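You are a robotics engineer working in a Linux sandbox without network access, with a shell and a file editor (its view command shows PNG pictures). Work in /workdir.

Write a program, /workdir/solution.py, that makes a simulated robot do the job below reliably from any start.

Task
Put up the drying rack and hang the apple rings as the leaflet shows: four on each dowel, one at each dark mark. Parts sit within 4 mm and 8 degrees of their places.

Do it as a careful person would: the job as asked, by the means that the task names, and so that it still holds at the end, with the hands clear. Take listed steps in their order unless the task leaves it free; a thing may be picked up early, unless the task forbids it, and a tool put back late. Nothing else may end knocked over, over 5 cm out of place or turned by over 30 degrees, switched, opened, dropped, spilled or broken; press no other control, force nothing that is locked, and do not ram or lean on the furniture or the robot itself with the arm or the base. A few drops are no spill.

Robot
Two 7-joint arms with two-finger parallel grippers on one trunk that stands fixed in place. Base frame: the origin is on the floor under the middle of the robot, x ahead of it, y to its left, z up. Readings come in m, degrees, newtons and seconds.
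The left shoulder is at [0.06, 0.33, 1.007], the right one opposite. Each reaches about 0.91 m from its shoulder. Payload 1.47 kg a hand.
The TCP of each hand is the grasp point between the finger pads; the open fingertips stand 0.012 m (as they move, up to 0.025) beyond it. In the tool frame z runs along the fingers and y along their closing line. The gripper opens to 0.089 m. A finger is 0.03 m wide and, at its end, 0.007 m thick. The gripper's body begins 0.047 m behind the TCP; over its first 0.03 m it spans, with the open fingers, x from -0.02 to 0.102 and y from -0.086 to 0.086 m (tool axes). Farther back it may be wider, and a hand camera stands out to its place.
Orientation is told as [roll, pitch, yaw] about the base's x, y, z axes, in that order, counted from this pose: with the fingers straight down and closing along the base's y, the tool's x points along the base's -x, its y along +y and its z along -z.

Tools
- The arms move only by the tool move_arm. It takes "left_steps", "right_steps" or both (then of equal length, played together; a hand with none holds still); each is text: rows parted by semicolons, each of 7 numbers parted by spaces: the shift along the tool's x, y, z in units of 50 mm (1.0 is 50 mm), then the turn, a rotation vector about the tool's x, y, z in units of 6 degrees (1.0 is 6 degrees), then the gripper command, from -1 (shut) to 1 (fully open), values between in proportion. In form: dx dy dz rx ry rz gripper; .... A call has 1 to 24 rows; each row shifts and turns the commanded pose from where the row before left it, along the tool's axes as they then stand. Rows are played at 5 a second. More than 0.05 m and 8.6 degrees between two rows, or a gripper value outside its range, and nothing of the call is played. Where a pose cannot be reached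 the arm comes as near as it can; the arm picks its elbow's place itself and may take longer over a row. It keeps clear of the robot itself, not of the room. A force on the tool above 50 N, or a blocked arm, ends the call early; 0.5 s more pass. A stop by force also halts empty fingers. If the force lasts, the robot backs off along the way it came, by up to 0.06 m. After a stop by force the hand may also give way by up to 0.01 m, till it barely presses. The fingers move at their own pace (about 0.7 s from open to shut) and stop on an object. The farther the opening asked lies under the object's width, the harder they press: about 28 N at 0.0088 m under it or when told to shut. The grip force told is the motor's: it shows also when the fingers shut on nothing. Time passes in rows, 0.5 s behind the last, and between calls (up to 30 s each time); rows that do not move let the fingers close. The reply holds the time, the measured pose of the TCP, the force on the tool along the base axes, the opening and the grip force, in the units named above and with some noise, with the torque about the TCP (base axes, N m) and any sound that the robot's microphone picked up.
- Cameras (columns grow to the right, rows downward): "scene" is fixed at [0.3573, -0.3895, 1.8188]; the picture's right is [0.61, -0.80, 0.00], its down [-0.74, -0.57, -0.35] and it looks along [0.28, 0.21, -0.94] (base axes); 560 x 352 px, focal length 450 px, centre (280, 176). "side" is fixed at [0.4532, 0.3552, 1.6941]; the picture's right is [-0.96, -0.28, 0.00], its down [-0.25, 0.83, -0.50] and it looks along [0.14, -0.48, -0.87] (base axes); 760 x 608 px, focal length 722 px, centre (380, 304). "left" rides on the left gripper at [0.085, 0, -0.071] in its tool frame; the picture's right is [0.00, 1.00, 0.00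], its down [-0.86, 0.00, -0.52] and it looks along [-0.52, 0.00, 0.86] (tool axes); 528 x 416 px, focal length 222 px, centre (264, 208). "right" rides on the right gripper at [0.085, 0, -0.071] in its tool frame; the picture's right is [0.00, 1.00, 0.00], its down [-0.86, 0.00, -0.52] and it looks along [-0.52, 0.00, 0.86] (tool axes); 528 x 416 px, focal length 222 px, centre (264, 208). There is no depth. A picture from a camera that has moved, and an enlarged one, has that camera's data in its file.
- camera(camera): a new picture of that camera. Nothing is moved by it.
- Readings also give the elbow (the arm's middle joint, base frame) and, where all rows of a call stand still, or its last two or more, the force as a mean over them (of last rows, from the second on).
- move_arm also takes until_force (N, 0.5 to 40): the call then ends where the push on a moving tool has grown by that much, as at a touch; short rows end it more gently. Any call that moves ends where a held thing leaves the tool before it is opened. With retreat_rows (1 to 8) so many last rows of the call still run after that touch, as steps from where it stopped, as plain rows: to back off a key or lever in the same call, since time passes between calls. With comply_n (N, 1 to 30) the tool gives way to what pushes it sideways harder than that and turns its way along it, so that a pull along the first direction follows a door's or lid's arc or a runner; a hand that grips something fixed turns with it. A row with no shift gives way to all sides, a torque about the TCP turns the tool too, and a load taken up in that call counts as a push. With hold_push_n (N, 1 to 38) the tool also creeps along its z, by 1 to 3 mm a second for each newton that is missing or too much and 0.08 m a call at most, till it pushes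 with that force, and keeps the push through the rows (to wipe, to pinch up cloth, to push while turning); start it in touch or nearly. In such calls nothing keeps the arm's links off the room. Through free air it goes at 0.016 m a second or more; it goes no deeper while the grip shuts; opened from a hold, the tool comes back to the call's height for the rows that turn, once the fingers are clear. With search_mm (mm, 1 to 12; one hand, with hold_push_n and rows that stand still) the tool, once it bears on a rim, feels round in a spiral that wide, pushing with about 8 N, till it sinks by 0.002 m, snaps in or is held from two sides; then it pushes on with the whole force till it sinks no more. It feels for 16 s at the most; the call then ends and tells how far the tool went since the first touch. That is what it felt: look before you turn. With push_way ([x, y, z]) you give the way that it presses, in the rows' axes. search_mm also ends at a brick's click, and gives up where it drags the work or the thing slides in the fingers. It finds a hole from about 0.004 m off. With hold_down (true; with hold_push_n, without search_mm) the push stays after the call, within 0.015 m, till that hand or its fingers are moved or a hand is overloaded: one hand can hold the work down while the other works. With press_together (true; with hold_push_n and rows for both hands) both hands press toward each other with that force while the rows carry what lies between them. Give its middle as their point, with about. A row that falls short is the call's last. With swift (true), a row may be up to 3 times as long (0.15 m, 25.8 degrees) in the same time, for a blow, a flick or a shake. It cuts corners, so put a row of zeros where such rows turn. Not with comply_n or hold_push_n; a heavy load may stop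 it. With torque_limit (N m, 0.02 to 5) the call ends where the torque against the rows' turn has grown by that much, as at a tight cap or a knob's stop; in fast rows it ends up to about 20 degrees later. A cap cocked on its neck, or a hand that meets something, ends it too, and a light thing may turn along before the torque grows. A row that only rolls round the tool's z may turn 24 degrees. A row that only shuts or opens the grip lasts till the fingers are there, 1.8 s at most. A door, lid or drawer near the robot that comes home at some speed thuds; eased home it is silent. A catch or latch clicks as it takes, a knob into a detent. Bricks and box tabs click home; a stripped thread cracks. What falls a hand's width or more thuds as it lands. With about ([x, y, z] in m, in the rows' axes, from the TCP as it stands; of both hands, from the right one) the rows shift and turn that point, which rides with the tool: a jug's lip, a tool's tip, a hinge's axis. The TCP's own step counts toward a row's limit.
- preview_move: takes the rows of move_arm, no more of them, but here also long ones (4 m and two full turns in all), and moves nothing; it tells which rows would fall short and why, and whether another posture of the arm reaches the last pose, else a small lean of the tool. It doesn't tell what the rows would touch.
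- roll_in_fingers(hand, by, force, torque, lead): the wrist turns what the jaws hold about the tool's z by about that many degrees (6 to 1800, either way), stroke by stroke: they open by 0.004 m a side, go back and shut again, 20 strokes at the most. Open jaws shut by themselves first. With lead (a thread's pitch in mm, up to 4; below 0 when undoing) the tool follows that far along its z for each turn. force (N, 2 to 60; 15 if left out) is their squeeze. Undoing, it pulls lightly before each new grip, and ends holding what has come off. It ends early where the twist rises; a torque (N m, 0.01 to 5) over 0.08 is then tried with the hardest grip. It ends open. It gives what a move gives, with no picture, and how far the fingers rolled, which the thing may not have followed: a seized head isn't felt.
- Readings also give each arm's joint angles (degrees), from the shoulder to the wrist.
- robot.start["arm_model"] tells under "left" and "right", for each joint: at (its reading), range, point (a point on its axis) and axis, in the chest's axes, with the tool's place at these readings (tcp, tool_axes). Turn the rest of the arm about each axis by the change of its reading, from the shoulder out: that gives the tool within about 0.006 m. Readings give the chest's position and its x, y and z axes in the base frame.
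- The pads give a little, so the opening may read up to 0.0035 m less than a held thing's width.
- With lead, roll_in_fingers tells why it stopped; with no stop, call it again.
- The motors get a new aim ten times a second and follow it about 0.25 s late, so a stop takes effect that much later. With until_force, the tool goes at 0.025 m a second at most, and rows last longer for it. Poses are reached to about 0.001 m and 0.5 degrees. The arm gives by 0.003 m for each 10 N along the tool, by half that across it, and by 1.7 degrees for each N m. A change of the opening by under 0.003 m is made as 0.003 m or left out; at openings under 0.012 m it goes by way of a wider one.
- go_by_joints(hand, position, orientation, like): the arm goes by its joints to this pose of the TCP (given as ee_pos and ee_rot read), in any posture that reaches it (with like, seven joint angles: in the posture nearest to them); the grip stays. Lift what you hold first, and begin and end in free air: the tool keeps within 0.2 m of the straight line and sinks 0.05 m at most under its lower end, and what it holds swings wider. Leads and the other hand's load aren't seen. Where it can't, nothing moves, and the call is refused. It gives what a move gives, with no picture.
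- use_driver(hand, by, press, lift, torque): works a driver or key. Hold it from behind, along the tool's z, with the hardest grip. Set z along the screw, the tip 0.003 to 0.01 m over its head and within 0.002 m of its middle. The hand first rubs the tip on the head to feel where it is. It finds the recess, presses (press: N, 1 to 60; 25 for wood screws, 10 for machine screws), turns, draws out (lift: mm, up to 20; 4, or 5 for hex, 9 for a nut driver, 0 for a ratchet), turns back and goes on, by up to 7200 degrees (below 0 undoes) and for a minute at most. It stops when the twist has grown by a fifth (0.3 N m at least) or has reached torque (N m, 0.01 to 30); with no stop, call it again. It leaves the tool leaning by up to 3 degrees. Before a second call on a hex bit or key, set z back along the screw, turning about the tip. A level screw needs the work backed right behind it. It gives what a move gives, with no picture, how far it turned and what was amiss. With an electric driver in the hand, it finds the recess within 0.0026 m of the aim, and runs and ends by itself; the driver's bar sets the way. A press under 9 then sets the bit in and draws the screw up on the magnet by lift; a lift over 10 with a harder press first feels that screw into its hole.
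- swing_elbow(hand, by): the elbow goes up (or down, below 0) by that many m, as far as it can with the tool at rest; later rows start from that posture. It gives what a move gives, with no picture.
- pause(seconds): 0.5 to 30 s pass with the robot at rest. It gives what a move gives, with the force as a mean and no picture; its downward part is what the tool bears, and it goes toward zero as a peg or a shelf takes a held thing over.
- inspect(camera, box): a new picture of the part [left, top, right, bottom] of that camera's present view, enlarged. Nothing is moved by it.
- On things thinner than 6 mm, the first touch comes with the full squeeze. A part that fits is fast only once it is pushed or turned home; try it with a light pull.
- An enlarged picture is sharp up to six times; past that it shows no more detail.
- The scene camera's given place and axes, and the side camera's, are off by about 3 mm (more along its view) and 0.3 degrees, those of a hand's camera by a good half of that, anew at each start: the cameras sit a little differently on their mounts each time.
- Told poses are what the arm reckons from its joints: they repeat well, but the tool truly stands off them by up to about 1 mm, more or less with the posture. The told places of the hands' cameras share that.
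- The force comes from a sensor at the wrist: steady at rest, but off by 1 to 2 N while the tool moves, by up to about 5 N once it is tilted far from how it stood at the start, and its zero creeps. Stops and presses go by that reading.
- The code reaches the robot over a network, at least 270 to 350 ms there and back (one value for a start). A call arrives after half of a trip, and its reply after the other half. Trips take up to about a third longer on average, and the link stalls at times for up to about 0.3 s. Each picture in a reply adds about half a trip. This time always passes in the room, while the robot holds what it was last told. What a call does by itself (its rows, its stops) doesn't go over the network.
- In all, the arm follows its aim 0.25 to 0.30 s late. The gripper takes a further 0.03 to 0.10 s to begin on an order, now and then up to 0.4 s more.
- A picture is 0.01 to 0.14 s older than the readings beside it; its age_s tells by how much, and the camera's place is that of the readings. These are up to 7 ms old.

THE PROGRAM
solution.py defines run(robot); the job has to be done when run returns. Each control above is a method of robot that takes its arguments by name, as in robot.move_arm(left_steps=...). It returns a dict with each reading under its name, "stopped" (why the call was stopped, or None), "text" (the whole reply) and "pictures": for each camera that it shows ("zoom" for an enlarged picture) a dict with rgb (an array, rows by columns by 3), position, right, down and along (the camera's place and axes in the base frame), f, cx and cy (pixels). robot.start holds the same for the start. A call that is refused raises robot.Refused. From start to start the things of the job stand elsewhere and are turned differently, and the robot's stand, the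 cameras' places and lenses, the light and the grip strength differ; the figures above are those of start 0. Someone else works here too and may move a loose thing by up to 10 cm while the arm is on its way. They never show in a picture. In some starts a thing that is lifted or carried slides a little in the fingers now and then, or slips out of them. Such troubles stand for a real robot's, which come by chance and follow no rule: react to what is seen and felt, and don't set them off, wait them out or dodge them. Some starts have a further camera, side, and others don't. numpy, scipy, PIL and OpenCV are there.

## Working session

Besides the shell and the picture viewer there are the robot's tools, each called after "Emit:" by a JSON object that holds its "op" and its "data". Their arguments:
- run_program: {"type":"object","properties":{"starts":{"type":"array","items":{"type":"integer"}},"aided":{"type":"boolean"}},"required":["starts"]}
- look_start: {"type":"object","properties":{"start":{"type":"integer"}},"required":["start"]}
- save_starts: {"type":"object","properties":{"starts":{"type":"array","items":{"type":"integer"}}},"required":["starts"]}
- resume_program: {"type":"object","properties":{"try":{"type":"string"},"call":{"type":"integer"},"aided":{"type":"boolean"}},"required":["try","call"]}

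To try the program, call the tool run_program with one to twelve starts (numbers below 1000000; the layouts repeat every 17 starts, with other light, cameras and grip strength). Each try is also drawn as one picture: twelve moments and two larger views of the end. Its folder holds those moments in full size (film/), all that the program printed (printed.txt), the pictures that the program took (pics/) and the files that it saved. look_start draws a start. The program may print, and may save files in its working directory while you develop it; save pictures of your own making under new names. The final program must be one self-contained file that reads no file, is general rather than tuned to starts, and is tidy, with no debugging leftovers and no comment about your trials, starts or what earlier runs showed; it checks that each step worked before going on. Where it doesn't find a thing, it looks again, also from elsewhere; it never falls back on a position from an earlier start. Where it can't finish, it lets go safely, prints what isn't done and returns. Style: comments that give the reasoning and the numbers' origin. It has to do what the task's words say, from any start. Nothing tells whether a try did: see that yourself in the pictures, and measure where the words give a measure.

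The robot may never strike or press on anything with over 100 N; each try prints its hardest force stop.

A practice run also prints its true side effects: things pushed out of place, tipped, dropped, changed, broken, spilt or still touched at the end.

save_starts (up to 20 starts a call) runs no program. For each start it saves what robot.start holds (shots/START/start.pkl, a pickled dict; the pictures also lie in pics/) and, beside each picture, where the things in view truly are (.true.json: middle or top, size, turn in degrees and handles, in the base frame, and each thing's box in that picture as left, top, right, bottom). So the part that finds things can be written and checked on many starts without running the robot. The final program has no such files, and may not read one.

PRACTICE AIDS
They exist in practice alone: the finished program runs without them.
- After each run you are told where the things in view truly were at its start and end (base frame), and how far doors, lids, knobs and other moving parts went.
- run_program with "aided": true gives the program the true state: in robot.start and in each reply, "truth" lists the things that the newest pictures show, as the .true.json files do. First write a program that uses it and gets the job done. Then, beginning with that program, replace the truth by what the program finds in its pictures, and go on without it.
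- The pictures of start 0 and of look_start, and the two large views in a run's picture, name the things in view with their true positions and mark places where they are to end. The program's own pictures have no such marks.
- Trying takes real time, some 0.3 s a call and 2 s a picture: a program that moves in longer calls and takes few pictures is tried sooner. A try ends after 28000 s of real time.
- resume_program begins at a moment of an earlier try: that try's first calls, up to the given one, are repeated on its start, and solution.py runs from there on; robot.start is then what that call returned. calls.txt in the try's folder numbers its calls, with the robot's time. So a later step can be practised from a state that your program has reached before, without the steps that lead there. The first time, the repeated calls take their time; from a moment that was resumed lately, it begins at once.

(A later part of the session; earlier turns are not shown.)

Emit:
{"op": "run_program", "data": {"starts": [77,78,79,80,81,82,83,84], "aided": true}}

```text
start 77: the program ran to its end; ended at 916 s after 457 calls; force stops 0; side effects: none; picture: runs/030_start77/film.png
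truly, at the start (base frame, m): drying rack base middle [0.717, -0.038, 0.76], turned -88.0 degrees; forked post middle [0.586, 0.186, 0.793], turned -68.0 degrees; forked post middle [0.536, 0.081, 0.793], turned -77.0 degrees; forked post middle [0.553, -0.27, 0.793], turned -76.0 degrees; forked post middle [0.553, -0.345, 0.793], turned -82.0 degrees; wooden dowel middle [0.551, -0.095, 0.768], turned -79.0 degrees; apple ring middle [0.581, 0.335, 0.754], turned -66.0 degrees; apple ring middle [0.664, 0.181, 0.76], turned -88.0 degrees; apple ring middle [0.733, 0.317, 0.76], turned -103.0 degrees; apple ring middle [0.753, 0.185, 0.76], turned -88.0 degrees; wooden dowel middle [0.594, -0.087, 0.768], turned -79.0 degrees; apple ring middle [0.646, -0.295, 0.76], turned -83.0 degrees; apple ring middle [0.624, -0.422, 0.76], turned 154.0 degrees; apple ring middle [0.734, -0.284, 0.76], turned -83.0 degrees; apple ring middle [0.893, -0.354, 0.754], turned 161.0 degrees; white tart box right back ear middle [0.562, 0.708, 0.751], turned to 0.0 degrees (shut 90.0, open 0.0)
truly, at the end (base frame, m): drying rack base middle [0.717, -0.038, 0.76], turned -88.0 degrees; forked post middle [0.675, 0.066, 0.798], turned -88.0 degrees; forked post middle [0.751, 0.068, 0.798], turned -88.0 degrees; forked post middle [0.704, -0.186, 0.794], turned -85.0 degrees; forked post middle [0.758, -0.142, 0.798], turned -88.0 degrees; wooden dowel middle [0.551, -0.095, 0.768], turned -79.0 degrees; apple ring middle [0.581, 0.335, 0.754], turned -66.0 degrees; apple ring middle [0.664, 0.181, 0.76], turned -88.0 degrees; apple ring middle [0.733, 0.317, 0.76], turned -103.0 degrees; apple ring middle [0.753, 0.185, 0.76], turned -88.0 degrees; wooden dowel middle [0.594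, -0.087, 0.768], turned -79.0 degrees; apple ring middle [0.646, -0.295, 0.76], turned -83.0 degrees; apple ring middle [0.624, -0.422, 0.76], turned 154.0 degrees; apple ring middle [0.734, -0.284, 0.76], turned -83.0 degrees; apple ring middle [0.893, -0.354, 0.754], turned 161.0 degrees; small blue board middle [0.695, -0.334, 0.753], turned -83.0 degrees
truly, parts that move: white tart box right back ear turns from 90 (shut) to 0 (open) degrees: 0 at the start, 0 to 0 on the way, 0 at the end
h
  700 TROUBLE no post can be taken @ attempt step set_post fetch
  802 TROUBLE no post can be taken @ attempt step set_post fetch
  903 TROUBLE no post can be taken @ attempt step set_post fetch
not done: the far dowel is not in its forks; a near post is missing; the near dowel is not in its forks

start 78: the program ran to its end; ended at 1207 s after 681 calls; force stops 0; side effects: none; picture: runs/030_start78/film.png
truly, at the start (base frame, m): drying rack base middle [0.723, -0.157, 0.76], turned -96.0 degrees; forked post middle [0.534, 0.102, 0.793], turned -56.0 degrees; forked post middle [0.542, 0.028, 0.793], turned -82.0 degrees; forked post middle [0.526, -0.375, 0.793], turned -75.0 degrees; forked post middle [0.572, -0.34, 0.793], turned -106.0 degrees; wooden dowel middle [0.534, -0.146, 0.768], turned -86.0 degrees; apple ring middle [0.661, 0.201, 0.759], turned 105.0 degrees; apple ring middle [0.635, 0.099, 0.76], turned -42.0 degrees; apple ring middle [0.803, 0.207, 0.758], turned 51.0 degrees; apple ring middle [0.784, 0.068, 0.76], turned 174.0 degrees; wooden dowel middle [0.578, -0.142, 0.768], turned -86.0 degrees; apple ring middle [0.638, -0.41, 0.76], turned -19.0 degrees; apple ring middle [0.617, -0.537, 0.76], turned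 99.0 degrees; apple ring middle [0.739, -0.405, 0.76], turned -93.0 degrees; apple ring middle [0.767, -0.492, 0.76], turned 2.0 degrees; door middle [-0.05, -0.722, 0.999], turned to 0.0 degrees (shut 0.0, open 100.0)
truly, at the end (base frame, m): drying rack base middle [0.725, -0.159, 0.76], turned -96.0 degrees; forked post middle [0.774, -0.058, 0.798], turned -96.0 degrees; forked post middle [0.698, -0.05, 0.798], turned -96.0 degrees; forked post middle [0.751, -0.267, 0.798], turned -96.0 degrees; forked post middle [0.675, -0.259, 0.798], turned -96.0 degrees; wooden dowel middle [0.687, -0.155, 0.833], turned -96.0 degrees; apple ring middle [0.768, -0.1, 0.827], turned 174.0 degrees; apple ring middle [0.76, -0.183, 0.827], turned -8.0 degrees; apple ring middle [0.764, -0.141, 0.827], turned 171.0 degrees; apple ring middle [0.755, -0.225, 0.827], turned 174.0 degrees; wooden dowel middle [0.762, -0.163, 0.833], turned -96.0 degrees; apple ring middle [0.689, -0.133, 0.827], turned 174.0 degrees; apple ring middle [0.68, -0.216, 0.827], turned -6.0 degrees; apple ring middle [0.694, -0.091, 0.827], turned 174.0 degrees; apple ring middle [0.686, -0.175, 0.827], turned -6.0 degrees; small blue board middle [0.692, -0.447, 0.753], turned -93.0 degrees
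truly, parts that move: door turns from 0 (shut) to 100 (open) degrees: 0 at the start, 0 to 0 on the way, 0 at the end; white tart box lid flap turns from 90 (shut) to 0 (open) degrees: 0 at the start, 0 to 0 on the way, 0 at the end
_row thread move check
  630 TROUBLE a hand lost what it held @ take_dowel go_low move check
  727 TROUBLE a hand lost what it held @ approach go_high swing check
  732 TROUBLE a hand lost what it held @ recover back_off move check
 1012 TROUBLE a hand lost what it held @ take_ring go_low move check

start 79: the program ran to its end; ended at 1450 s after 489 calls; force stops 0; side effects: ar rest tipped; ar rest on the floor; ar dowel1 on the floor; ar dowel2 on the floor; picture: runs/030_start79/film.png
truly, at the start (base frame, m): drying rack base middle [0.737, -0.052, 0.76], turned -86.0 degrees; forked post middle [0.562, 0.198, 0.793], turned -51.0 degrees; forked post middle [0.56, 0.14, 0.793], turned -93.0 degrees; forked post middle [0.595, -0.19, 0.793], turned -91.0 degrees; forked post middle [0.533, -0.343, 0.793], turned -121.0 degrees; wooden dowel middle [0.55, -0.019, 0.768], turned -99.0 degrees; apple ring middle [0.66, 0.258, 0.76], turned -94.0 degrees; apple ring middle [0.654, 0.169, 0.76], turned -94.0 degrees; apple ring middle [0.883, 0.264, 0.754], turned -82.0 degrees; apple ring middle [0.747, 0.147, 0.76], turned 151.0 degrees; wooden dowel middle [0.594, -0.026, 0.768], turned -99.0 degrees; apple ring middle [0.639, -0.261, 0.76], turned -147.0 degrees; apple ring middle [0.634, -0.431, 0.754], turned -60.0 degrees; apple ring middle [0.754, -0.24, 0.76], turned 68.0 degrees; apple ring middle [0.777, -0.375, 0.76], turned 83.0 degrees; small blue board middle [0.717, -0.3, 0.753], turned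 -90.0 degrees
truly, at the end (base frame, m): drying rack base middle [0.597, 0.071, 0.76], turned -88.0 degrees; forked post middle [0.556, 0.175, 0.798], turned -88.0 degrees; forked post middle [0.632, 0.177, 0.798], turned -88.0 degrees; forked post middle [0.638, -0.033, 0.798], turned -88.0 degrees; forked post middle [0.562, -0.035, 0.798], turned -89.0 degrees; wooden dowel middle [0.482, -0.035, 0.004], turned -98.0 degrees; apple ring middle [0.648, 0.341, 0.76], turned -97.0 degrees; apple ring middle [0.637, 0.253, 0.76], turned -97.0 degrees; apple ring middle [0.883, 0.264, 0.754], turned -82.0 degrees; apple ring middle [0.729, 0.227, 0.76], turned 147.0 degrees; wooden dowel middle [0.194, -0.009, 0.004], turned -97.0 degrees; apple ring middle [0.639, -0.261, 0.76], turned -147.0 degrees; apple ring middle [0.634, -0.431, 0.754], turned -60.0 degrees; apple ring middle [0.754, -0.24, 0.76], turned 68.0 degrees; apple ring middle [0.777, -0.375, 0.76], turned 83.0 degrees; white tart box right lid wing middle [0.572, 0.606, 0.751], turned to 0.0 degrees (shut 90.0, open 0.0)
truly, parts that move: white tart box lid flap turns from 90 (shut) to 0 (open) degrees: 0 at the start, 0 to 0 on the way, 0 at the end; white tart box right lid wing turns from 90 (shut) to 0 (open) degrees: 0 at the start, 0 to 0 on the way, 0 at the end
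1070 TROUBLE no dowel can be taken @ attempt step work_on_row take_dowel
 1242 TROUBLE no dowel can be taken @ attempt step work_on_row take_dowel
 1415 TROUBLE no dowel can be taken @ attempt step work_on_row take_dowel
not done: the far dowel is not in its forks; the near dowel is not in its forks

start 80: the program ran to its end; ended at 1428 s after 789 calls; force stops 0; side effects: none; picture: runs/030_start80/film.png
truly, at the start (base frame, m): drying rack base middle [0.725, -0.156, 0.76], turned -100.0 degrees; forked post middle [0.568, 0.111, 0.793], turned -82.0 degrees; forked post middle [0.54, 0.058, 0.793], turned -95.0 degrees; forked post middle [0.571, -0.296, 0.793], turned -80.0 degrees; forked post middle [0.559, -0.367, 0.793], turned -109.0 degrees; wooden dowel middle [0.55, -0.138, 0.768], turned -92.0 degrees; apple ring middle [0.646, 0.215, 0.76], turned 101.0 degrees; apple ring middle [0.64, 0.127, 0.76], turned 69.0 degrees; apple ring middle [0.809, 0.177, 0.76], turned 43.0 degrees; apple ring middle [0.733, 0.073, 0.76], turned -109.0 degrees; wooden dowel middle [0.594, -0.139, 0.768], turned -92.0 degrees; apple ring middle [0.649, -0.426, 0.76], turned -143.0 degrees; apple ring middle [0.612, -0.516, 0.759], turned 155.0 degrees; apple ring middle [0.905, -0.399, 0.754], turned 115.0 degrees; apple ring middle [0.735, -0.547, 0.758], turned 88.0 degrees; dowel rest middle [0.572, -0.139, 0.759], turned -92.0 degrees
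truly, at the end (base frame, m): drying rack base middle [0.725, -0.156, 0.76], turned -100.0 degrees; forked post middle [0.705, -0.046, 0.798], turned -100.0 degrees; forked post middle [0.781, -0.058, 0.798], turned -100.0 degrees; forked post middle [0.67, -0.253, 0.798], turned -100.0 degrees; forked post middle [0.745, -0.266, 0.798], turned -100.0 degrees; wooden dowel middle [0.687, -0.15, 0.833], turned -100.0 degrees; apple ring middle [0.775, -0.1, 0.827], turned 170.0 degrees; apple ring middle [0.767, -0.141, 0.827], turned 170.0 degrees; apple ring middle [0.76, -0.184, 0.827], turned 170.0 degrees; apple ring middle [0.752, -0.225, 0.827], turned -12.0 degrees; wooden dowel middle [0.763, -0.162, 0.833], turned -100.0 degrees; apple ring middle [0.698, -0.078, 0.827], turned 170.0 degrees; apple ring middle [0.698, -0.088, 0.827], turned -11.0 degrees; apple ring middle [0.675, -0.212, 0.827], turned -9.0 degrees; apple ring middle [0.682, -0.17, 0.827], turned -9.0 degrees; small blue board middle [0.708, -0.433, 0.753], turned -95.0 degrees
truly, parts that move: white tart box lid flap turns from 90 (shut) to 0 (open) degrees: 0 at the start, 0 to 0 on the way, 0 at the end
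ng ring cannot be reached @ step work_on_row true_row move_hung_ring
 1398 TROUBLE a hung ring cannot be reached @ step work_on_row true_row move_hung_ring
 1426 TROUBLE a hung ring cannot be reached @ step work_on_row true_row move_hung_ring
not done: the rings are not checked to be in their places

start 81: the program ran to its end; ended at 1042 s after 541 calls; force stops 0; side effects: none; picture: runs/030_start81/film.png
truly, at the start (base frame, m): drying rack base middle [0.716, -0.06, 0.76], turned -87.0 degrees; forked post middle [0.532, 0.208, 0.793], turned -71.0 degrees; forked post middle [0.529, 0.147, 0.793], turned -96.0 degrees; forked post middle [0.592, -0.179, 0.793], turned -100.0 degrees; forked post middle [0.55, -0.332, 0.793], turned -97.0 degrees; wooden dowel middle [0.535, -0.024, 0.768], turned -91.0 degrees; apple ring middle [0.66, 0.274, 0.76], turned -101.0 degrees; apple ring middle [0.668, 0.166, 0.76], turned -124.0 degrees; apple ring middle [0.764, 0.247, 0.76], turned -106.0 degrees; apple ring middle [0.753, 0.134, 0.76], turned -127.0 degrees; wooden dowel middle [0.579, -0.025, 0.768], turned -91.0 degrees; apple ring middle [0.633, -0.244, 0.76], turned -11.0 degrees; apple ring middle [0.634, -0.422, 0.754], turned -30.0 degrees; apple ring middle [0.783, -0.326, 0.76], turned 169.0 degrees; apple ring middle [0.773, -0.454, 0.754], turned -69.0 degrees; dowel rest middle [0.556, -0.024, 0.759], turned -91.0 degrees
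truly, at the end (base frame, m): drying rack base middle [0.716, -0.06, 0.76], turned -87.0 degrees; forked post middle [0.674, 0.044, 0.798], turned -88.0 degrees; forked post middle [0.75, 0.047, 0.798], turned -87.0 degrees; forked post middle [0.759, -0.163, 0.798], turned -87.0 degrees; forked post middle [0.683, -0.166, 0.798], turned -87.0 degrees; wooden dowel middle [0.755, -0.059, 0.833], turned -87.0 degrees; apple ring middle [0.752, 0.005, 0.827], turned 3.0 degrees; apple ring middle [0.758, -0.121, 0.827], turned 3.0 degrees; apple ring middle [0.754, -0.038, 0.827], turned 3.0 degrees; apple ring middle [0.756, -0.08, 0.827], turned 3.0 degrees; wooden dowel middle [0.655, -0.108, 0.774], turned -86.0 degrees; apple ring middle [0.633, -0.244, 0.76], turned -11.0 degrees; apple ring middle [0.634, -0.422, 0.754], turned -30.0 degrees; apple ring middle [0.783, -0.326, 0.76], turned 169.0 degrees; apple ring middle [0.773, -0.454, 0.754], turned -69.0 degrees; small blue board middle [0.717, -0.3, 0.753], turned -90.0 degrees
tempt step work_on_row take_dowel
  918 TROUBLE no dowel can be taken @ attempt step work_on_row take_dowel
  979 TROUBLE no dowel can be taken @ attempt step work_on_row take_dowel
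 1041 TROUBLE no dowel can be taken @ attempt step work_on_row take_dowel
not done: the near dowel is not in its forks

start 82: the program ran to its end; ended at 847 s after 438 calls; force stops 0; side effects: none; picture: runs/030_start82/film.png
truly, at the start (base frame, m): drying rack base middle [0.745, -0.007, 0.76], turned -89.0 degrees; forked post middle [0.546, 0.312, 0.793], turned -109.0 degrees; forked post middle [0.567, 0.242, 0.793], turned -53.0 degrees; forked post middle [0.588, -0.205, 0.793], turned -53.0 degrees; forked post middle [0.558, -0.289, 0.793], turned -68.0 degrees; wooden dowel middle [0.561, 0.006, 0.768], turned -86.0 degrees; apple ring middle [0.612, 0.364, 0.76], turned -172.0 degrees; apple ring middle [0.657, 0.219, 0.76], turned 1.0 degrees; apple ring middle [0.766, 0.327, 0.76], turned 44.0 degrees; apple ring middle [0.765, 0.223, 0.76], turned 104.0 degrees; wooden dowel middle [0.604, 0.009, 0.768], turned -86.0 degrees; apple ring middle [0.69, -0.211, 0.76], turned -99.0 degrees; apple ring middle [0.676, -0.299, 0.76], turned -99.0 degrees; apple ring middle [0.778, -0.225, 0.76], turned -99.0 degrees; apple ring middle [0.775, -0.381, 0.758], turned 112.0 degrees; dowel rest middle [0.582, 0.008, 0.759], turned -86.0 degrees
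truly, at the end (base frame, m): drying rack base middle [0.744, -0.008, 0.76], turned -89.0 degrees; forked post middle [0.779, 0.098, 0.799], turned -90.0 degrees; forked post middle [0.832, 0.095, 0.791], turned -90.0 degrees; forked post middle [0.704, 0.096, 0.798], turned -89.0 degrees; forked post middle [0.785, -0.112, 0.798], turned -89.0 degrees; wooden dowel middle [0.561, 0.006, 0.768], turned -86.0 degrees; apple ring middle [0.612, 0.364, 0.76], turned -172.0 degrees; apple ring middle [0.657, 0.219, 0.76], turned 1.0 degrees; apple ring middle [0.766, 0.327, 0.76], turned 44.0 degrees; apple ring middle [0.765, 0.223, 0.76], turned 104.0 degrees; wooden dowel middle [0.604, 0.009, 0.768], turned -86.0 degrees; apple ring middle [0.69, -0.211, 0.76], turned -99.0 degrees; apple ring middle [0.676, -0.299, 0.76], turned -99.0 degrees; apple ring middle [0.778, -0.225, 0.76], turned -99.0 degrees; apple ring middle [0.775, -0.381, 0.758], turned 112.0 degrees; small blue board middle [0.693, 0.294, 0.753], turned -89.0 degrees
h
  645 TROUBLE no post can be taken @ attempt step set_post fetch
  734 TROUBLE no post can be taken @ attempt step set_post fetch
  834 TROUBLE no post can be taken @ attempt step set_post fetch
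not done: the far dowel is not in its forks; a near post is missing; the near dowel is not in its forks

start 83: the program ran to its end; ended at 1661 s after 564 calls; force stops 0; side effects: none; picture: runs/030_start83/film.png
truly, at the start (base frame, m): drying rack base middle [0.725, -0.144, 0.76], turned -82.0 degrees; forked post middle [0.571, 0.112, 0.793], turned -69.0 degrees; forked post middle [0.523, 0.043, 0.793], turned -83.0 degrees; forked post middle [0.563, -0.372, 0.793], turned -113.0 degrees; forked post middle [0.555, -0.287, 0.793], turned -99.0 degrees; wooden dowel middle [0.537, -0.121, 0.768], turned -90.0 degrees; apple ring middle [0.658, 0.192, 0.76], turned -58.0 degrees; apple ring middle [0.649, 0.077, 0.76], turned -91.0 degrees; apple ring middle [0.852, 0.191, 0.754], turned 85.0 degrees; apple ring middle [0.745, 0.067, 0.76], turned -2.0 degrees; wooden dowel middle [0.581, -0.121, 0.768], turned -90.0 degrees; apple ring middle [0.658, -0.404, 0.76], turned -1.0 degrees; apple ring middle [0.696, -0.571, 0.754], turned 26.0 degrees; apple ring middle [0.78, -0.351, 0.76], turned -75.0 degrees; apple ring middle [0.869, -0.449, 0.754], turned -71.0 degrees; dowel rest middle [0.559, -0.121, 0.759], turned -90.0 degrees
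truly, at the end (base frame, m): drying rack base middle [0.725, -0.144, 0.76], turned -82.0 degrees; forked post middle [0.672, -0.046, 0.798], turned -81.0 degrees; forked post middle [0.747, -0.035, 0.798], turned -82.0 degrees; forked post middle [0.702, -0.253, 0.798], turned -81.0 degrees; forked post middle [0.778, -0.243, 0.798], turned -82.0 degrees; wooden dowel middle [0.765, -0.154, 0.833], turned -82.0 degrees; apple ring middle [0.768, -0.176, 0.827], turned 8.0 degrees; apple ring middle [0.813, -0.035, 0.754], turned 14.0 degrees; apple ring middle [0.763, -0.134, 0.827], turned -176.0 degrees; apple ring middle [0.775, -0.218, 0.827], turned -2.0 degrees; wooden dowel middle [0.581, -0.138, 0.768], turned -90.0 degrees; apple ring middle [0.658, -0.404, 0.76], turned -1.0 degrees; apple ring middle [0.696, -0.571, 0.754], turned 26.0 degrees; apple ring middle [0.78, -0.351, 0.76], turned -75.0 degrees; apple ring middle [0.869, -0.449, 0.754], turned -71.0 degrees; small blue board middle [0.704, -0.404, 0.753], turned -98.0 degrees
truly, parts that move: white tart box lid flap turns from 90 (shut) to 0 (open) degrees: 0 at the start, 0 to 0 on the way, 0 at the end
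ow take_ring fetch
 1351 TROUBLE no ring can be taken @ step work_on_row take_ring fetch
 1494 TROUBLE no ring can be taken @ step work_on_row take_ring fetch
 1636 TROUBLE no ring can be taken @ step work_on_row take_ring fetch
not done: the far dowel lacks rings; the near dowel is not in its forks

start 84: the program ran to its end; ended at 2190 s after 859 calls; force stops 0; side effects: none; picture: runs/030_start84/film.png
truly, at the start (base frame, m): drying rack base middle [0.718, -0.15, 0.76], turned -90.0 degrees; forked post middle [0.534, 0.143, 0.793], turned -107.0 degrees; forked post middle [0.526, 0.052, 0.793], turned -110.0 degrees; forked post middle [0.536, -0.363, 0.793], turned -105.0 degrees; forked post middle [0.547, -0.439, 0.793], turned -76.0 degrees; wooden dowel middle [0.549, -0.171, 0.768], turned -90.0 degrees; apple ring middle [0.628, 0.191, 0.76], turned 11.0 degrees; apple ring middle [0.651, 0.09, 0.76], turned -100.0 degrees; apple ring middle [0.768, 0.222, 0.758], turned -42.0 degrees; apple ring middle [0.738, 0.074, 0.76], turned -100.0 degrees; wooden dowel middle [0.593, -0.171, 0.768], turned -90.0 degrees; apple ring middle [0.651, -0.384, 0.76], turned -85.0 degrees; apple ring middle [0.656, -0.5, 0.76], turned -156.0 degrees; apple ring middle [0.755, -0.366, 0.76], turned 41.0 degrees; apple ring middle [0.878, -0.369, 0.754], turned 92.0 degrees; small blue board middle [0.702, 0.126, 0.753], turned -100.0 degrees
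truly, at the end (base frame, m): drying rack base middle [0.719, -0.148, 0.76], turned -90.0 degrees; forked post middle [0.756, -0.043, 0.798], turned -90.0 degrees; forked post middle [0.681, -0.253, 0.798], turned -89.0 degrees; forked post middle [0.681, -0.043, 0.798], turned -90.0 degrees; forked post middle [0.757, -0.253, 0.798], turned -91.0 degrees; wooden dowel middle [0.757, -0.161, 0.833], turned -90.0 degrees; apple ring middle [0.757, -0.228, 0.827], turned 177.0 degrees; apple ring middle [0.816, -0.218, 0.776], turned 33.0 degrees; apple ring middle [0.756, -0.185, 0.827], turned -2.0 degrees; apple ring middle [0.818, -0.245, 0.779], turned 171.0 degrees; wooden dowel middle [0.822, -0.185, 0.771], turned -97.0 degrees; apple ring middle [0.651, -0.384, 0.76], turned -85.0 degrees; apple ring middle [0.656, -0.5, 0.76], turned -156.0 degrees; apple ring middle [0.755, -0.366, 0.76], turned 41.0 degrees; apple ring middle [0.878, -0.369, 0.754], turned 92.0 degrees; small blue board middle [0.699, -0.425, 0.753], turned -85.0 degrees
truly, parts that move: white tart box lid flap turns from 90 (shut) to 0 (open) degrees: 0 at the start, 0 to 0 on the way, 0 at the end
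ow take_ring fetch
 1880 TROUBLE no ring can be taken @ step work_on_row take_ring fetch
 2024 TROUBLE no ring can be taken @ step work_on_row take_ring fetch
 2166 TROUBLE no ring can be taken @ step work_on_row take_ring fetch
not done: the far dowel lacks rings; the near dowel is not in its forks
```

```bash
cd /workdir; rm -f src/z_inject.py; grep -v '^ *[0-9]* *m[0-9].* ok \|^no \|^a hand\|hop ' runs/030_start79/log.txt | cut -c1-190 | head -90
```

```text
    0 PLAN {('Post', 1): 0.2340530474343105, ('Ring', 0): 0.19679314005189652, ('Ring', 1): 0.05536872855521708, ('Dowel', 0): 0.05435669230143039} 6
    8   calibrate left True [85.1 -1.1 -72.9]
   15   calibrate right True [86.3 0.7 -71.9]
   15   stock 0 2 missing ['Post', 'Dowel', 'Ring', 'Mat'] gone []
   15 > survey list
   33   stock 1 8 missing [] gone []
   33 > set_post 1 1
   51   guarded True went [0.3 -0.6 -22.5] left [0.0 0.1 0.2] dF [0.0 0.0 0.2] T [-3.0 8.0 5.0]
   53   grasp True 0.018 28.1 J [24.0 14.0 -8.0 131.0 -86.0 6.0 98.0]
   55 > insert left 1 1
   67   guarded True went [0.6 -0.1 -18.7] left [-0.4 0.4 -8.0] dF [-1.5 0.8 7.2] T [1.0 10.0 8.0]
   71 > set_post -1 1
   85   guarded True went [1.0 -0.9 -22.6] left [-0.8 0.6 0.2] dF [0.5 -0.3 0.0] T [0.0 10.0 8.0]
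   88   grasp True 0.018 28.1 J [24.0 14.0 -3.0 128.0 -47.0 32.0 99.0]
   89 > insert left -1 1
   96 DROP Post [690.5 50.0 818.6] base [-39.4 105.0 58.6]
  100 TROUBLE a hand lost what it held @ set_post insert move check
  100 > recover
  102 > survey list
  110   stock 2 5 missing [] gone []
  110     thing Post old [689.9 50.1 817.8] z [-0.0 -0.0 1.0] err [-3.1 0.1 18.8] -86.0 0
  110 > set_post -1 1
  110 > insert left -1 1
  113   m9 insert m Post FAIL 0.59 51 moved [2.4 0.2 0.1] 0.9 err [-0.4 -0.5 19.0] true -87.0 0 axis [-0.9 -0.1 89.1]
  113   m10 insert s Post FAIL 0.69 50 moved [4.3 0.3 -8.5] 0.8 err [1.4 -0.4 10.3] true -87.0 0 axis [0.9 -0.0 89.1]
  113 TROUBLE the post sits badly in the fingers @ attempt step set_post insert
the post sits badly in the fingers
  113 > recover
  118 > survey list
  128   m11 drop_moved m Base FAIL 0.20 1149 moved [0.0 1.0 0.0] 1.7 err [17.7 -0.2 0.0] true -84.0 0 axis [-5.1 84.9 0.0]
  128   forget ('Base', '[734.7 -54.1 760.0]') drop_moved
  128   forget ('Post', '[766.0 52.6 798.0]') drop_moved
  128   stock 3 5 missing ['Post'] gone []
  128     thing Post old [665.3 47.4 823.2] z [0.0 -0.0 1.0] err [-3.7 -0.6 19.2] -87.0 1
  128     thing Base new [715.6 -55.0 760.0] z [0.0 0.0 1.0] err [-1.4 -2.0 0.0] -84.0 0
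  132   rack found ('Post', '[743.9 53.5 798.0]')
  132   stock 4 5 missing [] gone []
  132     thing Post old [665.3 47.5 823.2] z [0.0 -0.0 1.0] err [-3.7 -0.5 19.2] -87.0 1
  132 > set_down left
  139   guarded False went [0.4 -0.1 -1.3] left [-0.8 0.4 -30.4] dF [-1.1 1.9 0.3] T [-10.0 -4.0 5.0] J [6.0 8.0 11.0 135.0 -27.0 16.0 42.0]
  143   guarded True went [-0.5 -0.4 50.6] left [0.5 0.4 -0.6] dF [0.0 0.0 -0.1] T [-5.0 1.0 2.0]
  143 > set_post -1 1
  148   m14 look_closely s Post FAIL 0.51 76 moved [-2.6 -2.1 -5.5] 1.6 err [-0.2 -0.4 15.9] true -88.0 0 axis [-0.1 0.3 89.7]
  148   m15 look_closely s Post FAIL 0.51 76 moved [-2.6 -2.0 -5.7] 0.8 err [-0.3 -0.4 15.7] true -88.0 0 axis [-0.1 0.3 89.7]
  148   forget ('Post', '[557.3 174.6 820.4]') doubt
  148 TROUBLE a part is not where it was @ step set_post pick look_closely
a part is not where it was
  148 > recover
  148 > survey list
  165   m16 drop_moved m Base FAIL 0.02 1988 moved [-0.1 -3.5 0.0] 1.4 err [119.4 -127.3 0.0] true -88.0 0 axis [-7.0 83.0 0.0]
  165   forget ('Base', '[716.5 -54.7 760.0]') drop_moved
  165   forget ('Post', '[743.9 53.5 798.0]') drop_moved
  165   forget ('Dowel', '[592.4 -27.9 768.0]') drop_moved
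  165   forget ('Dowel', '[548.8 -20.7 768.0]') drop_moved
  165   forget ('Ring', '[746.9 146.4 760.5]') drop_moved
  165   forget ('Ring', '[659.3 257.8 760.5]') drop_moved
  165   forget ('Ring', '[652.9 168.6 760.5]') drop_moved
  165   forget ('Mat', '[699.9 210.3 753.0]') drop_moved
  165   stock 5 8 missing ['Post', 'Dowel'] gone []
  165     thing Base new [595.7 68.2 760.0] z [0.0 0.0 1.0] err [-1.3 -0.8 0.0] -88.0 0
  165     thing Dowel new [517.5 -3.2 768.0] z [0.0 0.0 1.0] err [-1.5 -1.2 0.0] -84.0 11
  165     thing Ring new [728.1 222.5 760.5] z [0.0 0.0 1.0] err [0.1 -0.5 0.5] 147.0 0
  165     thing Ring new [646.1 337.0 760.5] z [-0.0 -0.0 1.0] err [-0.9 0.0 0.5] -97.0 0
  165     thing Ring new [635.6 248.2 760.5] z [0.0 0.0 1.0] err [-1.4 0.2 0.5] -97.0 0
  165     thing Mat new [684.3 286.5 753.0] z [0.0 0.0 1.0] err [-1.7 -0.5 0.0] -97.0 0
  171   rack found ('Post', '[629.7 174.5 797.8]') ('Post', '[554.5 171.5 797.9]')
  171   stock 6 8 missing ['Dowel'] gone []
  224   stock 7 14 missing ['Dowel'] gone []
  231   rack found
  231   stock 8 14 missing ['Dowel'] gone []
  285   stock 9 20 missing ['Dowel'] gone []
  291   rack found
  291   stock 10 20 missing ['Dowel'] gone []
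  291 > set_post 1 -1
  336   guarded True went [-0.4 -0.4 -21.9] left [0.5 0.7 0.0] dF [-0.3 -0.2 -0.2] T [-14.0 4.0 -6.0]
  339   grasp True 0.018 27.5 J [21.0 16.0 -9.0 132.0 -38.0 7.0 51.0]
  341 > insert right 1 -1
  354   guarded False went [-0.1 0.5 -5.7] left [-0.5 -0.2 -20.4] dF [-0.5 -0.1 -0.2] T [-17.0 10.0 -6.0] J [30.0 28.0 -2.0 108.0 -33.0 21.0 55.0]
  354 ! right heard: thud, thud
  372   felt [0.1 -0.5 -13.4] None
  376 > set_post -1 -1
  388   guarded True went [-0.9 1.0 -21.6] left [0.6 -0.5 -0.2] dF [0.0 -0.1 0.3] T [-12.0 11.0 -7.0]
  391   grasp True 0.018 28.1 J [3.0 4.0 -5.0 143.0 -59.0 15.0 84.0]
  392 > insert right -1 -1
  408   guarded False went [-0.1 0.1 -19.4] left [-0.1 -0.2 -7.6] dF [-0.1 -0.2 0.6] T [-19.0 8.0 -6.0] J [16.0 21.0 16.0 120.0 -54.0 24.0 77.0]
  412 > take_dowel right 1
  421   m30 look_closely s Dowel FAIL 0.12 94 moved [1.5 1.1 0.1] 1.7 err [37.0 32.9 764.1] true -98.0 101 axis [-7.7 82.3 -0.0]
  421   m31 look_closely s Dowel FAIL 0.32 83 moved [7.5 5.3 0.3] 4.3 err [42.9 37.1 764.3] true -98.0 101 axis [-1.7 88.3 0.1]
  421   forget ('Dowel', '[517.5 -3.2 768.0]') doubt
  421 TROUBLE a part is not where it was @ work_on_row take_dowel pick look_closely
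```

View /workdir/runs/030_start79/film.png

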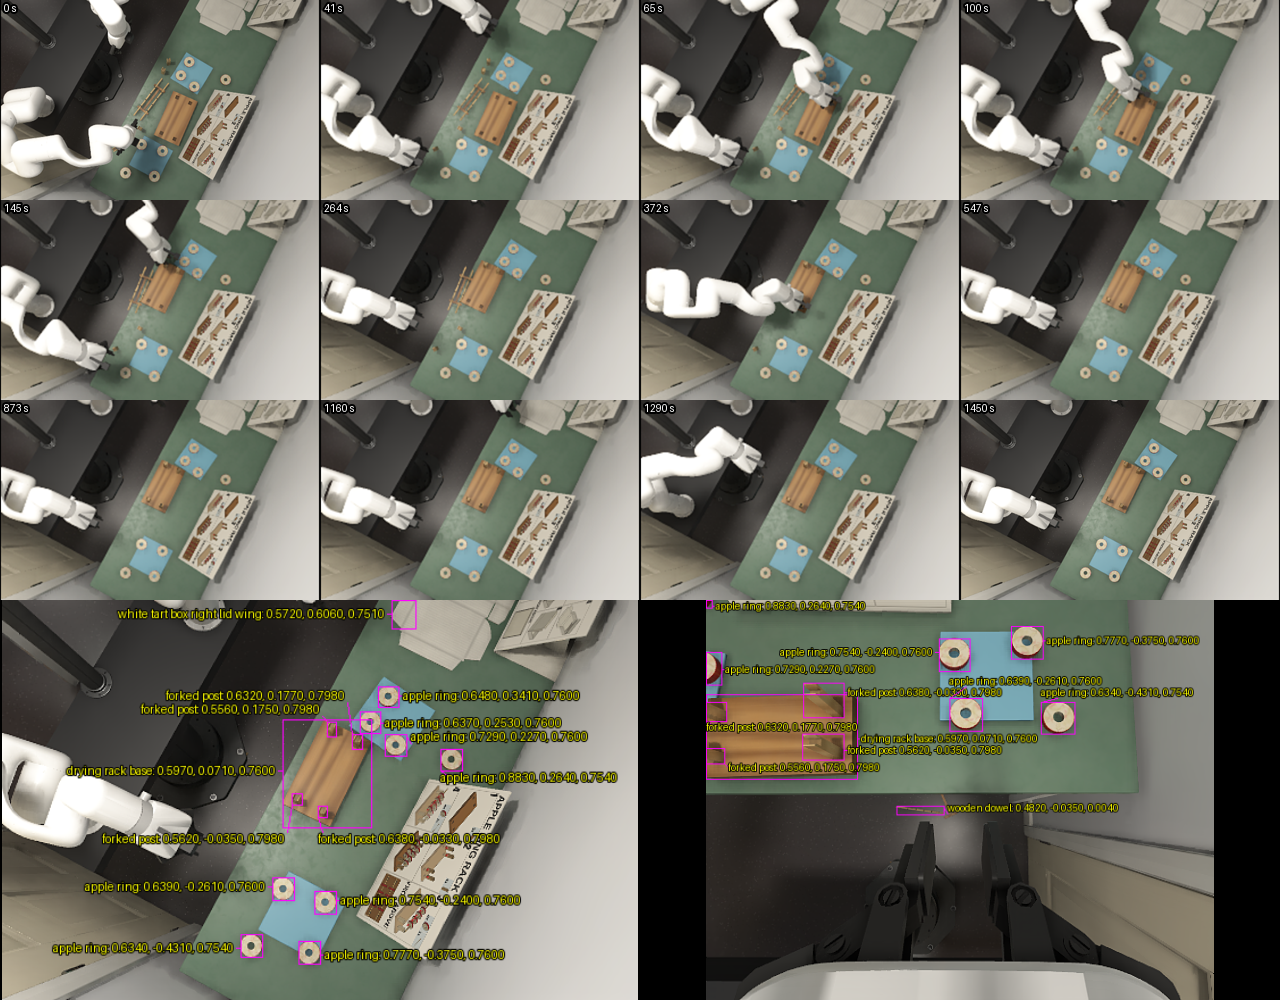

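```bash
cd /workdir; cat > dl.sh <<'E'
#!/bin/bash
# drops, troubles and finds of a run, in short
grep 'PLAN\|DROP\|TROUBLE\|thing .* new\|rack found (\|forget\|FAIL\|> fetch\|> set_down\|> lift\|> lay\|EXC\|not done\|thud' runs/$1/log.txt | sed 's/ @ .* \([a-z_]* [a-z_]*\)$/ @\1/; s/ axis.*//; s/np.float64//g' | cut -c1-${W:-150} | head -${2:-30}
E
chmod +x dl.sh; for s in 77 82 78 81; do echo == $s; ./dl.sh 030_start$s 26; done
```

```text
== 77
    0 PLAN {('Post', 2): 0.19785828436559494, ('Ring', 4): 0.19155858547868557, ('Ring', 5): 0.4345726274055739, ('Dowel', 1): 0.20321161759754536} 6
  120 DROP Post [702.3 -177.2 823.4] base [-18.4 -138.8 63.4]
  124 TROUBLE a hand lost what it held @move check
  125   forget ('Post', '[701.3 -176.7 823.6]') recover
  290 > fetch right type function
  290   forget doubt
  290 TROUBLE no post can be taken @set_post fetch
  391 > fetch right type function
  391   forget doubt
  391 TROUBLE no post can be taken @set_post fetch
  495 > fetch right type function
  495   forget doubt
  495 TROUBLE no post can be taken @set_post fetch
  599 > fetch right type function
  599   forget doubt
  599 TROUBLE no post can be taken @set_post fetch
  700 > fetch right type function
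  700   forget doubt
  700 TROUBLE no post can be taken @set_post fetch
  802 > fetch right type function
  802   forget doubt
  802 TROUBLE no post can be taken @set_post fetch
  903 > fetch right type function
  903   forget doubt
  903 TROUBLE no post can be taken @set_post fetch
not done: the far dowel is not in its forks; a near post is missing; the near dowel is not in its forks
== 82
    0 PLAN {('Post', 3): 0.14907901536198176, ('Ring', 1): 0.13400129869687166, ('Ring', 2): 0.34275254211806994, ('Dowel', 1): 0.05259782238159756} 3
   60 TROUBLE a hand lost what it held @move check
   61   forget ('Post', '[781.5 98.5 817.5]') recover
   90     thing Post new [814.2 96.1 779.0] z [1.0 0.0 -0.0] err [-1.8 0.1 0.0] -88.0 90
  143 > fetch left type function
  159 > set_down left 1
  197 DROP Post [652.0 151.6 822.7] base [-91.0 159.0 62.7]
  200 TROUBLE a hand lost what it held @move check
  202   forget ('Post', '[650.9 151.2 823.5]') recover
  223   forget ('Post', '[814.2 96.1 779.0]') drop_moved
  223     thing Post new [638.5 150.8 793.0] z [0.0 0.0 1.0] err [-0.5 -0.2 -1.0] -143.0 0
  265     thing Post new [837.4 98.1 785.7] z [-1.0 -0.1 -0.1] err [5.4 3.1 -5.3] -90.0 72
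  353 > fetch right type function
  359   forget ('Post', '[837.4 98.1 785.7]') doubt
  359 TROUBLE no post can be taken @set_post fetch
  382     thing Post new [841.0 97.2 795.0] z [-0.9 -0.0 -0.4] err [9.0 2.2 4.0] -90.0 72
  391 > fetch right type function
  397   forget ('Post', '[841.0 97.2 795.0]') doubt
  397 TROUBLE no post can be taken @set_post fetch
  489     thing Post new [839.0 96.3 793.2] z [-1.0 -0.0 -0.3] err [7.0 1.3 2.2] -90.0 72
  500 > fetch right type function
  506   forget ('Post', '[839.0 96.3 793.2]') doubt
  506 TROUBLE no post can be taken @set_post fetch
  599 > fetch right type function
  599   forget doubt
  599 TROUBLE no post can be taken @set_post fetch
== 78
    0 PLAN {('Post', 2): 0.03456764164015204, ('Ring', 6): 0.03615844147911542, ('Ring', 3): 0.36551058709163287, ('Dowel', 1): 0.21891434091953413} 4
   61   m3 find_base_again m Base FAIL 0.56 65 moved [-0.4 -1.2 0.0] 0.2 err [0.3 -0.7 0.0] true -96.0 0
   61 TROUBLE the base is not where it was @insert find_base_again
   74   m6 find_base_again m Base FAIL 0.60 62 moved [-0.4 -1.2 0.0] 0.1 err [0.0 -0.2 0.0] true -96.0 0
   74 TROUBLE the base is not where it was @insert find_base_again
   84 > set_down left
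  156 DROP Post [566.0 168.8 823.0] base [-187.4 309.9 63.0]
  160 TROUBLE a hand lost what it held @move check
  161   forget ('Post', '[565.9 169.1 823.0]') recover
  185     thing Post new [563.8 158.4 793.0] z [0.0 0.0 1.0] err [-1.2 -0.6 -1.0] -108.0 0
  509 DROP Ring [770.5 -71.8 874.2] base [37.7 88.8 114.2]
  512 TROUBLE a hand lost what it held @move check
  514   forget ('Ring', '[770.5 -71.6 874.0]') recover
  535   rack found ('Ring', '[769.2 -78.1 867.9]')
  559 > lay right 1
  626 DROP Dowel [659.8 -110.0 851.7] base [-68.3 42.1 91.7]
  630 TROUBLE a hand lost what it held @move check
  631   forget ('Dowel', '[659.8 -110.1 851.7]') recover
  658     thing Dowel new [667.7 -105.5 774.0] z [0.0 -0.0 1.0] err [-0.3 0.5 0.0] -97.0 56
  718 DROP Dowel [689.1 -137.5 873.7] base [-37.3 16.0 113.7]
  727 TROUBLE a hand lost what it held @swing check
  732 TROUBLE a hand lost what it held @move check
  733   forget ('Dowel', '[688.8 -137.7 873.8]') recover
  763     thing Dowel new [703.3 -137.1 804.0] z [0.1 0.2 1.0] err [0.3 -0.1 1.0] -103.0 30
  832 > lay left -1
  844 > lift_dowel left -1
== 81
    0 PLAN {('Post', 3): 0.037139315907907866, ('Ring', 5): 0.038830159126461546, ('Ring', 2): 0.383386860893671, ('Dowel', 0): 0.19938039963843787} -
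  153 DROP Post [591.9 -265.6 822.6] base [-133.1 -200.2 62.6]
  157 TROUBLE a hand lost what it held @go_low check
  158   forget ('Post', '[592.0 -265.8 823.1]') recover
  182     thing Post new [592.7 -265.3 793.0] z [0.0 0.0 1.0] err [-0.3 0.7 -1.0] -94.0 0
  233 DROP Dowel [649.9 -103.4 838.9] base [-67.6 -41.3 78.9]
  237 TROUBLE a hand lost what it held @move check
  238   forget ('Dowel', '[650.1 -103.5 838.9]') recover
  270     thing Dowel new [653.6 -108.3 774.0] z [0.0 0.0 1.0] err [-1.4 -0.3 0.0] -86.0 34
  471 DROP Ring [753.0 -44.4 873.7] base [38.5 12.6 113.7]
  475 TROUBLE a hand lost what it held @move check
  562 > lay right 1
  692   forget ('Dowel', '[653.6 -108.3 774.0]') doubt
  692 TROUBLE no dowel can be taken @work_on_row take_dowel
  712     thing Dowel new [653.4 -108.1 774.0] z [0.0 0.0 1.0] err [-1.6 -0.1 0.0] -86.0 34
  746   forget ('Dowel', '[653.4 -108.1 774.0]') doubt
  746 TROUBLE no dowel can be taken @work_on_row take_dowel
  768     thing Dowel new [653.4 -108.1 774.0] z [0.0 0.0 1.0] err [-1.6 -0.1 0.0] -86.0 34
  804   forget ('Dowel', '[653.4 -108.1 774.0]') doubt
  804 TROUBLE no dowel can be taken @work_on_row take_dowel
  822     thing Dowel new [653.3 -107.9 774.0] z [0.0 0.0 1.0] err [-1.7 0.1 0.0] -86.0 34
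  859   forget ('Dowel', '[653.3 -107.9 774.0]') doubt
  859 TROUBLE no dowel can be taken @work_on_row take_dowel
  881     thing Dowel new [653.3 -108.1 774.0] z [0.0 0.0 1.0] err [-1.7 -0.1 0.0] -86.0 34
  918   forget ('Dowel', '[653.3 -108.1 774.0]') doubt
  918 TROUBLE no dowel can be taken @work_on_row take_dowel
```

```bash
cd /workdir; for s in 80 83 84; do echo == $s; ./dl.sh 030_start$s 44; done
```

```text
== 80
    0 PLAN {('Post', 2): 0.07153767210417084, ('Ring', 5): 0.304369388729274, ('Ring', 6): 0.2932012334769658, ('Dowel', 0): 0.146358241841344} 7
  130 DROP Post [618.5 -284.6 822.7] base [-81.9 -144.7 62.7]
  134 TROUBLE a hand lost what it held @move check
  135   forget ('Post', '[618.2 -284.7 822.4]') recover
  168     thing Post new [672.0 -318.7 762.0] z [0.8 -0.6 0.1] err [-2.0 0.3 0.0] -126.0 87
  207 > fetch right type function
  232 > set_down right -1
  309 DROP Dowel [650.5 -185.0 808.9] base [-67.5 -41.1 48.9]
  313 TROUBLE a hand lost what it held @move check
  314   forget ('Dowel', '[650.4 -185.2 808.7]') recover
  348     thing Dowel new [650.5 -187.9 774.0] z [0.0 -0.0 1.0] err [-1.5 -0.9 0.0] -99.0 11
  593 > lay right 1
  752 DROP Ring [663.2 -289.3 873.9] base [-37.5 -141.7 113.9]
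  752 ! right heard: thud
  756 TROUBLE a hand lost what it held @move check
  757   forget ('Ring', '[663.3 -289.8 874.1]') recover
  772     thing Ring new [663.6 -287.4 768.0] z [-0.1 -0.4 0.9] err [-0.4 0.6 -1.0] 101.0 32
  810 TROUBLE the ring cannot be brought to the dowel @thread plan
  814 > set_down right
  821 DROP Ring [658.8 -347.7 816.0] base [-33.2 -200.9 56.0]
  825 TROUBLE a hand lost what it held @move check
  826   forget ('Ring', '[658.8 -347.9 816.0]') recover
  841     thing Ring new [657.4 -346.7 760.5] z [0.0 -0.0 1.0] err [-0.6 -0.7 0.5] 19.0 0
  841 DROP Dowel [690.7 -132.9 873.9] base [-37.3 16.9 113.9]
  851 TROUBLE a hand lost what it held @swing check
  855 TROUBLE a hand lost what it held @move check
  856   forget ('Dowel', '[690.7 -132.8 873.9]') ('Ring', '[701.5 -69.7 867.9]') recover
  885     thing Dowel new [721.7 -120.7 789.5] z [-0.0 -0.1 1.0] err [-1.3 -1.7 1.5] -110.0 79
 1163 > lay left -1
 1254 TROUBLE the hand met something on its way to the hung ring @true_row move_hung_ring
 1280   rack found ('Ring', '[697.4 -78.8 827.1]')
 1288 TROUBLE a hung ring cannot be reached @true_row move_hung_ring
 1315 TROUBLE a hung ring cannot be reached @true_row move_hung_ring
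 1344 TROUBLE a hung ring cannot be reached @true_row move_hung_ring
 1371 TROUBLE a hung ring cannot be reached @true_row move_hung_ring
 1398 TROUBLE a hung ring cannot be reached @true_row move_hung_ring
 1426 TROUBLE a hung ring cannot be reached @true_row move_hung_ring
not done: the rings are not checked to be in their places
== 83
    0 PLAN {('Post', 1): 0.036871354326682, ('Ring', 0): 0.1543131090624805, ('Dowel', 0): 0.032058546852077555} -1
   95 DROP Post [574.5 102.2 823.1] base [-113.3 264.0 63.1]
   99 TROUBLE a hand lost what it held @move check
  100   forget ('Post', '[574.5 102.7 822.9]') recover
  121     thing Post new [573.4 108.9 793.0] z [0.0 0.0 1.0] err [-0.6 -0.1 -1.0] -71.0 0
  243 DROP Dowel [584.7 -136.9 793.6] base [-137.2 27.4 33.6]
  247 TROUBLE a hand lost what it held @move check
  248   forget ('Dowel', '[584.2 -137.2 793.8]') recover
  483 DROP Ring [728.5 12.4 859.3] base [27.9 155.1 99.3]
  487 TROUBLE a hand lost what it held @move check
  488   forget ('Ring', '[727.9 11.9 859.1]') recover
  504     thing Ring new [811.9 -34.9 754.5] z [0.0 -0.0 1.0] err [-1.1 0.1 0.5] 14.0 180
  768 > fetch left type function
  772   forget ('Ring', '[657.5 -405.9 760.5]') ('Ring', '[780.2 -352.6 760.5]') ('Ring', '[696.1 -572.4 754.5]') ('Ring', '[869.2 -450.6 754.5]') ('R
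  772 TROUBLE no ring can be taken @take_ring fetch
  790     thing Ring new [811.1 -34.2 754.5] z [0.0 -0.0 1.0] err [-1.9 0.8 0.5] 14.0 180
  884     thing Ring new [778.4 -350.2 760.5] z [0.0 -0.0 1.0] err [-1.6 0.8 0.5] -75.0 0
  916 > fetch left type function
  919   forget ('Ring', '[811.1 -34.2 754.5]') ('Ring', '[778.4 -350.2 760.5]') doubt
  919 TROUBLE no ring can be taken @take_ring fetch
  932     thing Ring new [811.4 -34.7 754.5] z [0.0 -0.0 1.0] err [-1.6 0.3 0.5] 14.0 180
  978     thing Ring new [865.1 -445.8 754.5] z [-0.0 -0.0 1.0] err [-3.9 3.2 0.5] -71.0 0
  984     thing Ring new [776.5 -349.1 760.5] z [0.0 -0.0 1.0] err [-3.5 1.9 0.5] -75.0 0
 1059 > fetch left type function
 1063   forget ('Ring', '[811.4 -34.7 754.5]') ('Ring', '[865.1 -445.8 754.5]') ('Ring', '[776.5 -349.1 760.5]') doubt
 1063 TROUBLE no ring can be taken @take_ring fetch
 1078     thing Ring new [811.4 -34.6 754.5] z [0.0 -0.0 1.0] err [-1.6 0.4 0.5] 14.0 180
 1122     thing Ring new [868.9 -450.4 754.5] z [0.0 0.0 1.0] err [-0.1 -1.4 0.5] -71.0 0
 1203 > fetch left type function
 1206   forget ('Ring', '[811.4 -34.6 754.5]') ('Ring', '[868.9 -450.4 754.5]') doubt
 1206 TROUBLE no ring can be taken @take_ring fetch
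 1220     thing Ring new [811.4 -34.5 754.5] z [0.0 -0.0 1.0] err [-1.6 0.5 0.5] 14.0 180
 1265     thing Ring new [868.5 -449.7 754.5] z [0.0 0.0 1.0] err [-0.5 -0.7 0.5] -71.0 0
 1348 > fetch left type function
 1351   forget ('Ring', '[811.4 -34.5 754.5]') ('Ring', '[868.5 -449.7 754.5]') doubt
 1351 TROUBLE no ring can be taken @take_ring fetch
 1363     thing Ring new [811.9 -34.5 754.5] z [0.0 -0.0 1.0] err [-1.1 0.5 0.5] 14.0 180
 1408     thing Ring new [868.7 -450.5 754.5] z [0.0 -0.0 1.0] err [-0.3 -1.5 0.5] -71.0 0
 1491 > fetch left type function
 1494   forget ('Ring', '[811.9 -34.5 754.5]') ('Ring', '[868.7 -450.5 754.5]') doubt
 1494 TROUBLE no ring can be taken @take_ring fetch
 1506     thing Ring new [811.9 -34.5 754.5] z [0.0 -0.0 1.0] err [-1.1 0.5 0.5] 14.0 180
 1551     thing Ring new [867.9 -449.8 754.5] z [0.0 0.0 1.0] err [-1.1 -0.8 0.5] -71.0 0
 1633 > fetch left type function
== 84
    0 PLAN {('Post', 0): 0.18799145734063627, ('Ring', 2): 0.24630602084694372, ('Ring', 3): 0.061305791186034735, ('Dowel', 0): 0.2848658333069186} 2
   62 DROP Post [681.5 -21.0 821.5] base [-38.3 129.2 61.5]
   66 TROUBLE a hand lost what it held @move check
   67   forget ('Post', '[680.7 -21.8 822.5]') recover
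   91     thing Post new [618.4 16.3 762.3] z [0.8 0.6 0.0] err [1.4 0.3 0.3] 124.0 90
  214 > fetch right type function
  220   forget ('Post', '[618.4 16.3 762.3]') doubt
  220 TROUBLE no post can be taken @set_post fetch
  243     thing Post new [618.9 16.2 762.5] z [-0.8 -0.6 0.0] err [1.9 0.2 0.5] 124.0 90
  252 > fetch right type function
  258   m18 look_closely s Post FAIL 0.56 82 moved [-0.3 0.1 -0.1] 171.6 err [1.6 0.3 0.4] true 124.0 90
  258   m19 look_closely s Post FAIL 0.57 76 moved [2.2 2.0 -0.4] 0.9 err [4.1 2.2 0.1] true 124.0 90
  258   forget ('Post', '[618.9 16.2 762.5]') doubt
  258 TROUBLE a part is not where it was @pick look_closely
  353     thing Post new [618.5 16.1 762.3] z [-0.8 -0.6 0.0] err [1.5 0.1 0.3] 124.0 90
  364 > fetch right type function
  377   forget ('Post', '[618.7 16.8 762.0]') doubt
  377 TROUBLE no post can be taken @set_post fetch
  400     thing Post new [618.7 16.2 762.5] z [-0.8 -0.6 0.0] err [1.7 0.2 0.5] 124.0 90
  408 > fetch right type function
  423   forget ('Post', '[618.0 17.3 759.7]') doubt
  423 TROUBLE no post can be taken @set_post fetch
  506     thing Post new [618.5 15.8 761.9] z [-0.8 -0.6 0.0] err [1.5 -0.2 -0.1] 124.0 90
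  516 > fetch right type function
  528   forget ('Post', '[617.8 14.2 763.9]') doubt
  528 TROUBLE no post can be taken @set_post fetch
  547     thing Post new [618.8 16.1 762.5] z [-0.8 -0.6 0.0] err [1.8 0.1 0.5] 124.0 90
  555 > fetch right type function
  577 > set_down right -1
  766 DROP Dowel [758.0 -165.2 874.5] base [38.1 -16.6 114.5]
  774 TROUBLE a hand lost what it held @move check
  775   forget ('Dowel', '[757.9 -165.2 874.2]') ('Ring', '[757.6 -230.5 868.1]') ('Ring', '[757.8 -187.8 868.2]') recover
  798     thing Dowel new [825.2 -186.8 768.0] z [0.0 -0.0 1.0] err [3.2 -1.8 -3.0] -97.0 30
  928 DROP Ring [740.8 18.1 847.9] base [21.2 165.8 87.9]
  932 TROUBLE a hand lost what it held @move check
  933   forget ('Ring', '[741.0 18.3 848.0]') recover
  949   forget ('Dowel', '[825.2 -186.8 768.0]') drop_moved
  949     thing Dowel new [828.5 -144.2 768.0] z [0.0 -0.0 1.0] err [6.5 40.8 -3.0] -97.0 31
  949     thing Ring new [806.2 65.7 757.5] z [0.1 -0.0 1.0] err [-0.8 0.7 -0.5] 39.0 174
  990   forget ('Dowel', '[828.5 -144.2 768.0]') drop_moved
 1049 DROP Ring [761.6 63.7 783.1] base [44.8 211.2 23.1]
 1053 TROUBLE a hand lost what it held @move check
 1054   forget ('Ring', '[761.7 63.7 782.9]') recover
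 1069     thing Ring new [760.0 64.4 760.5] z [0.0 -0.0 1.0] err [-1.0 0.4 0.5] 38.0 180
```

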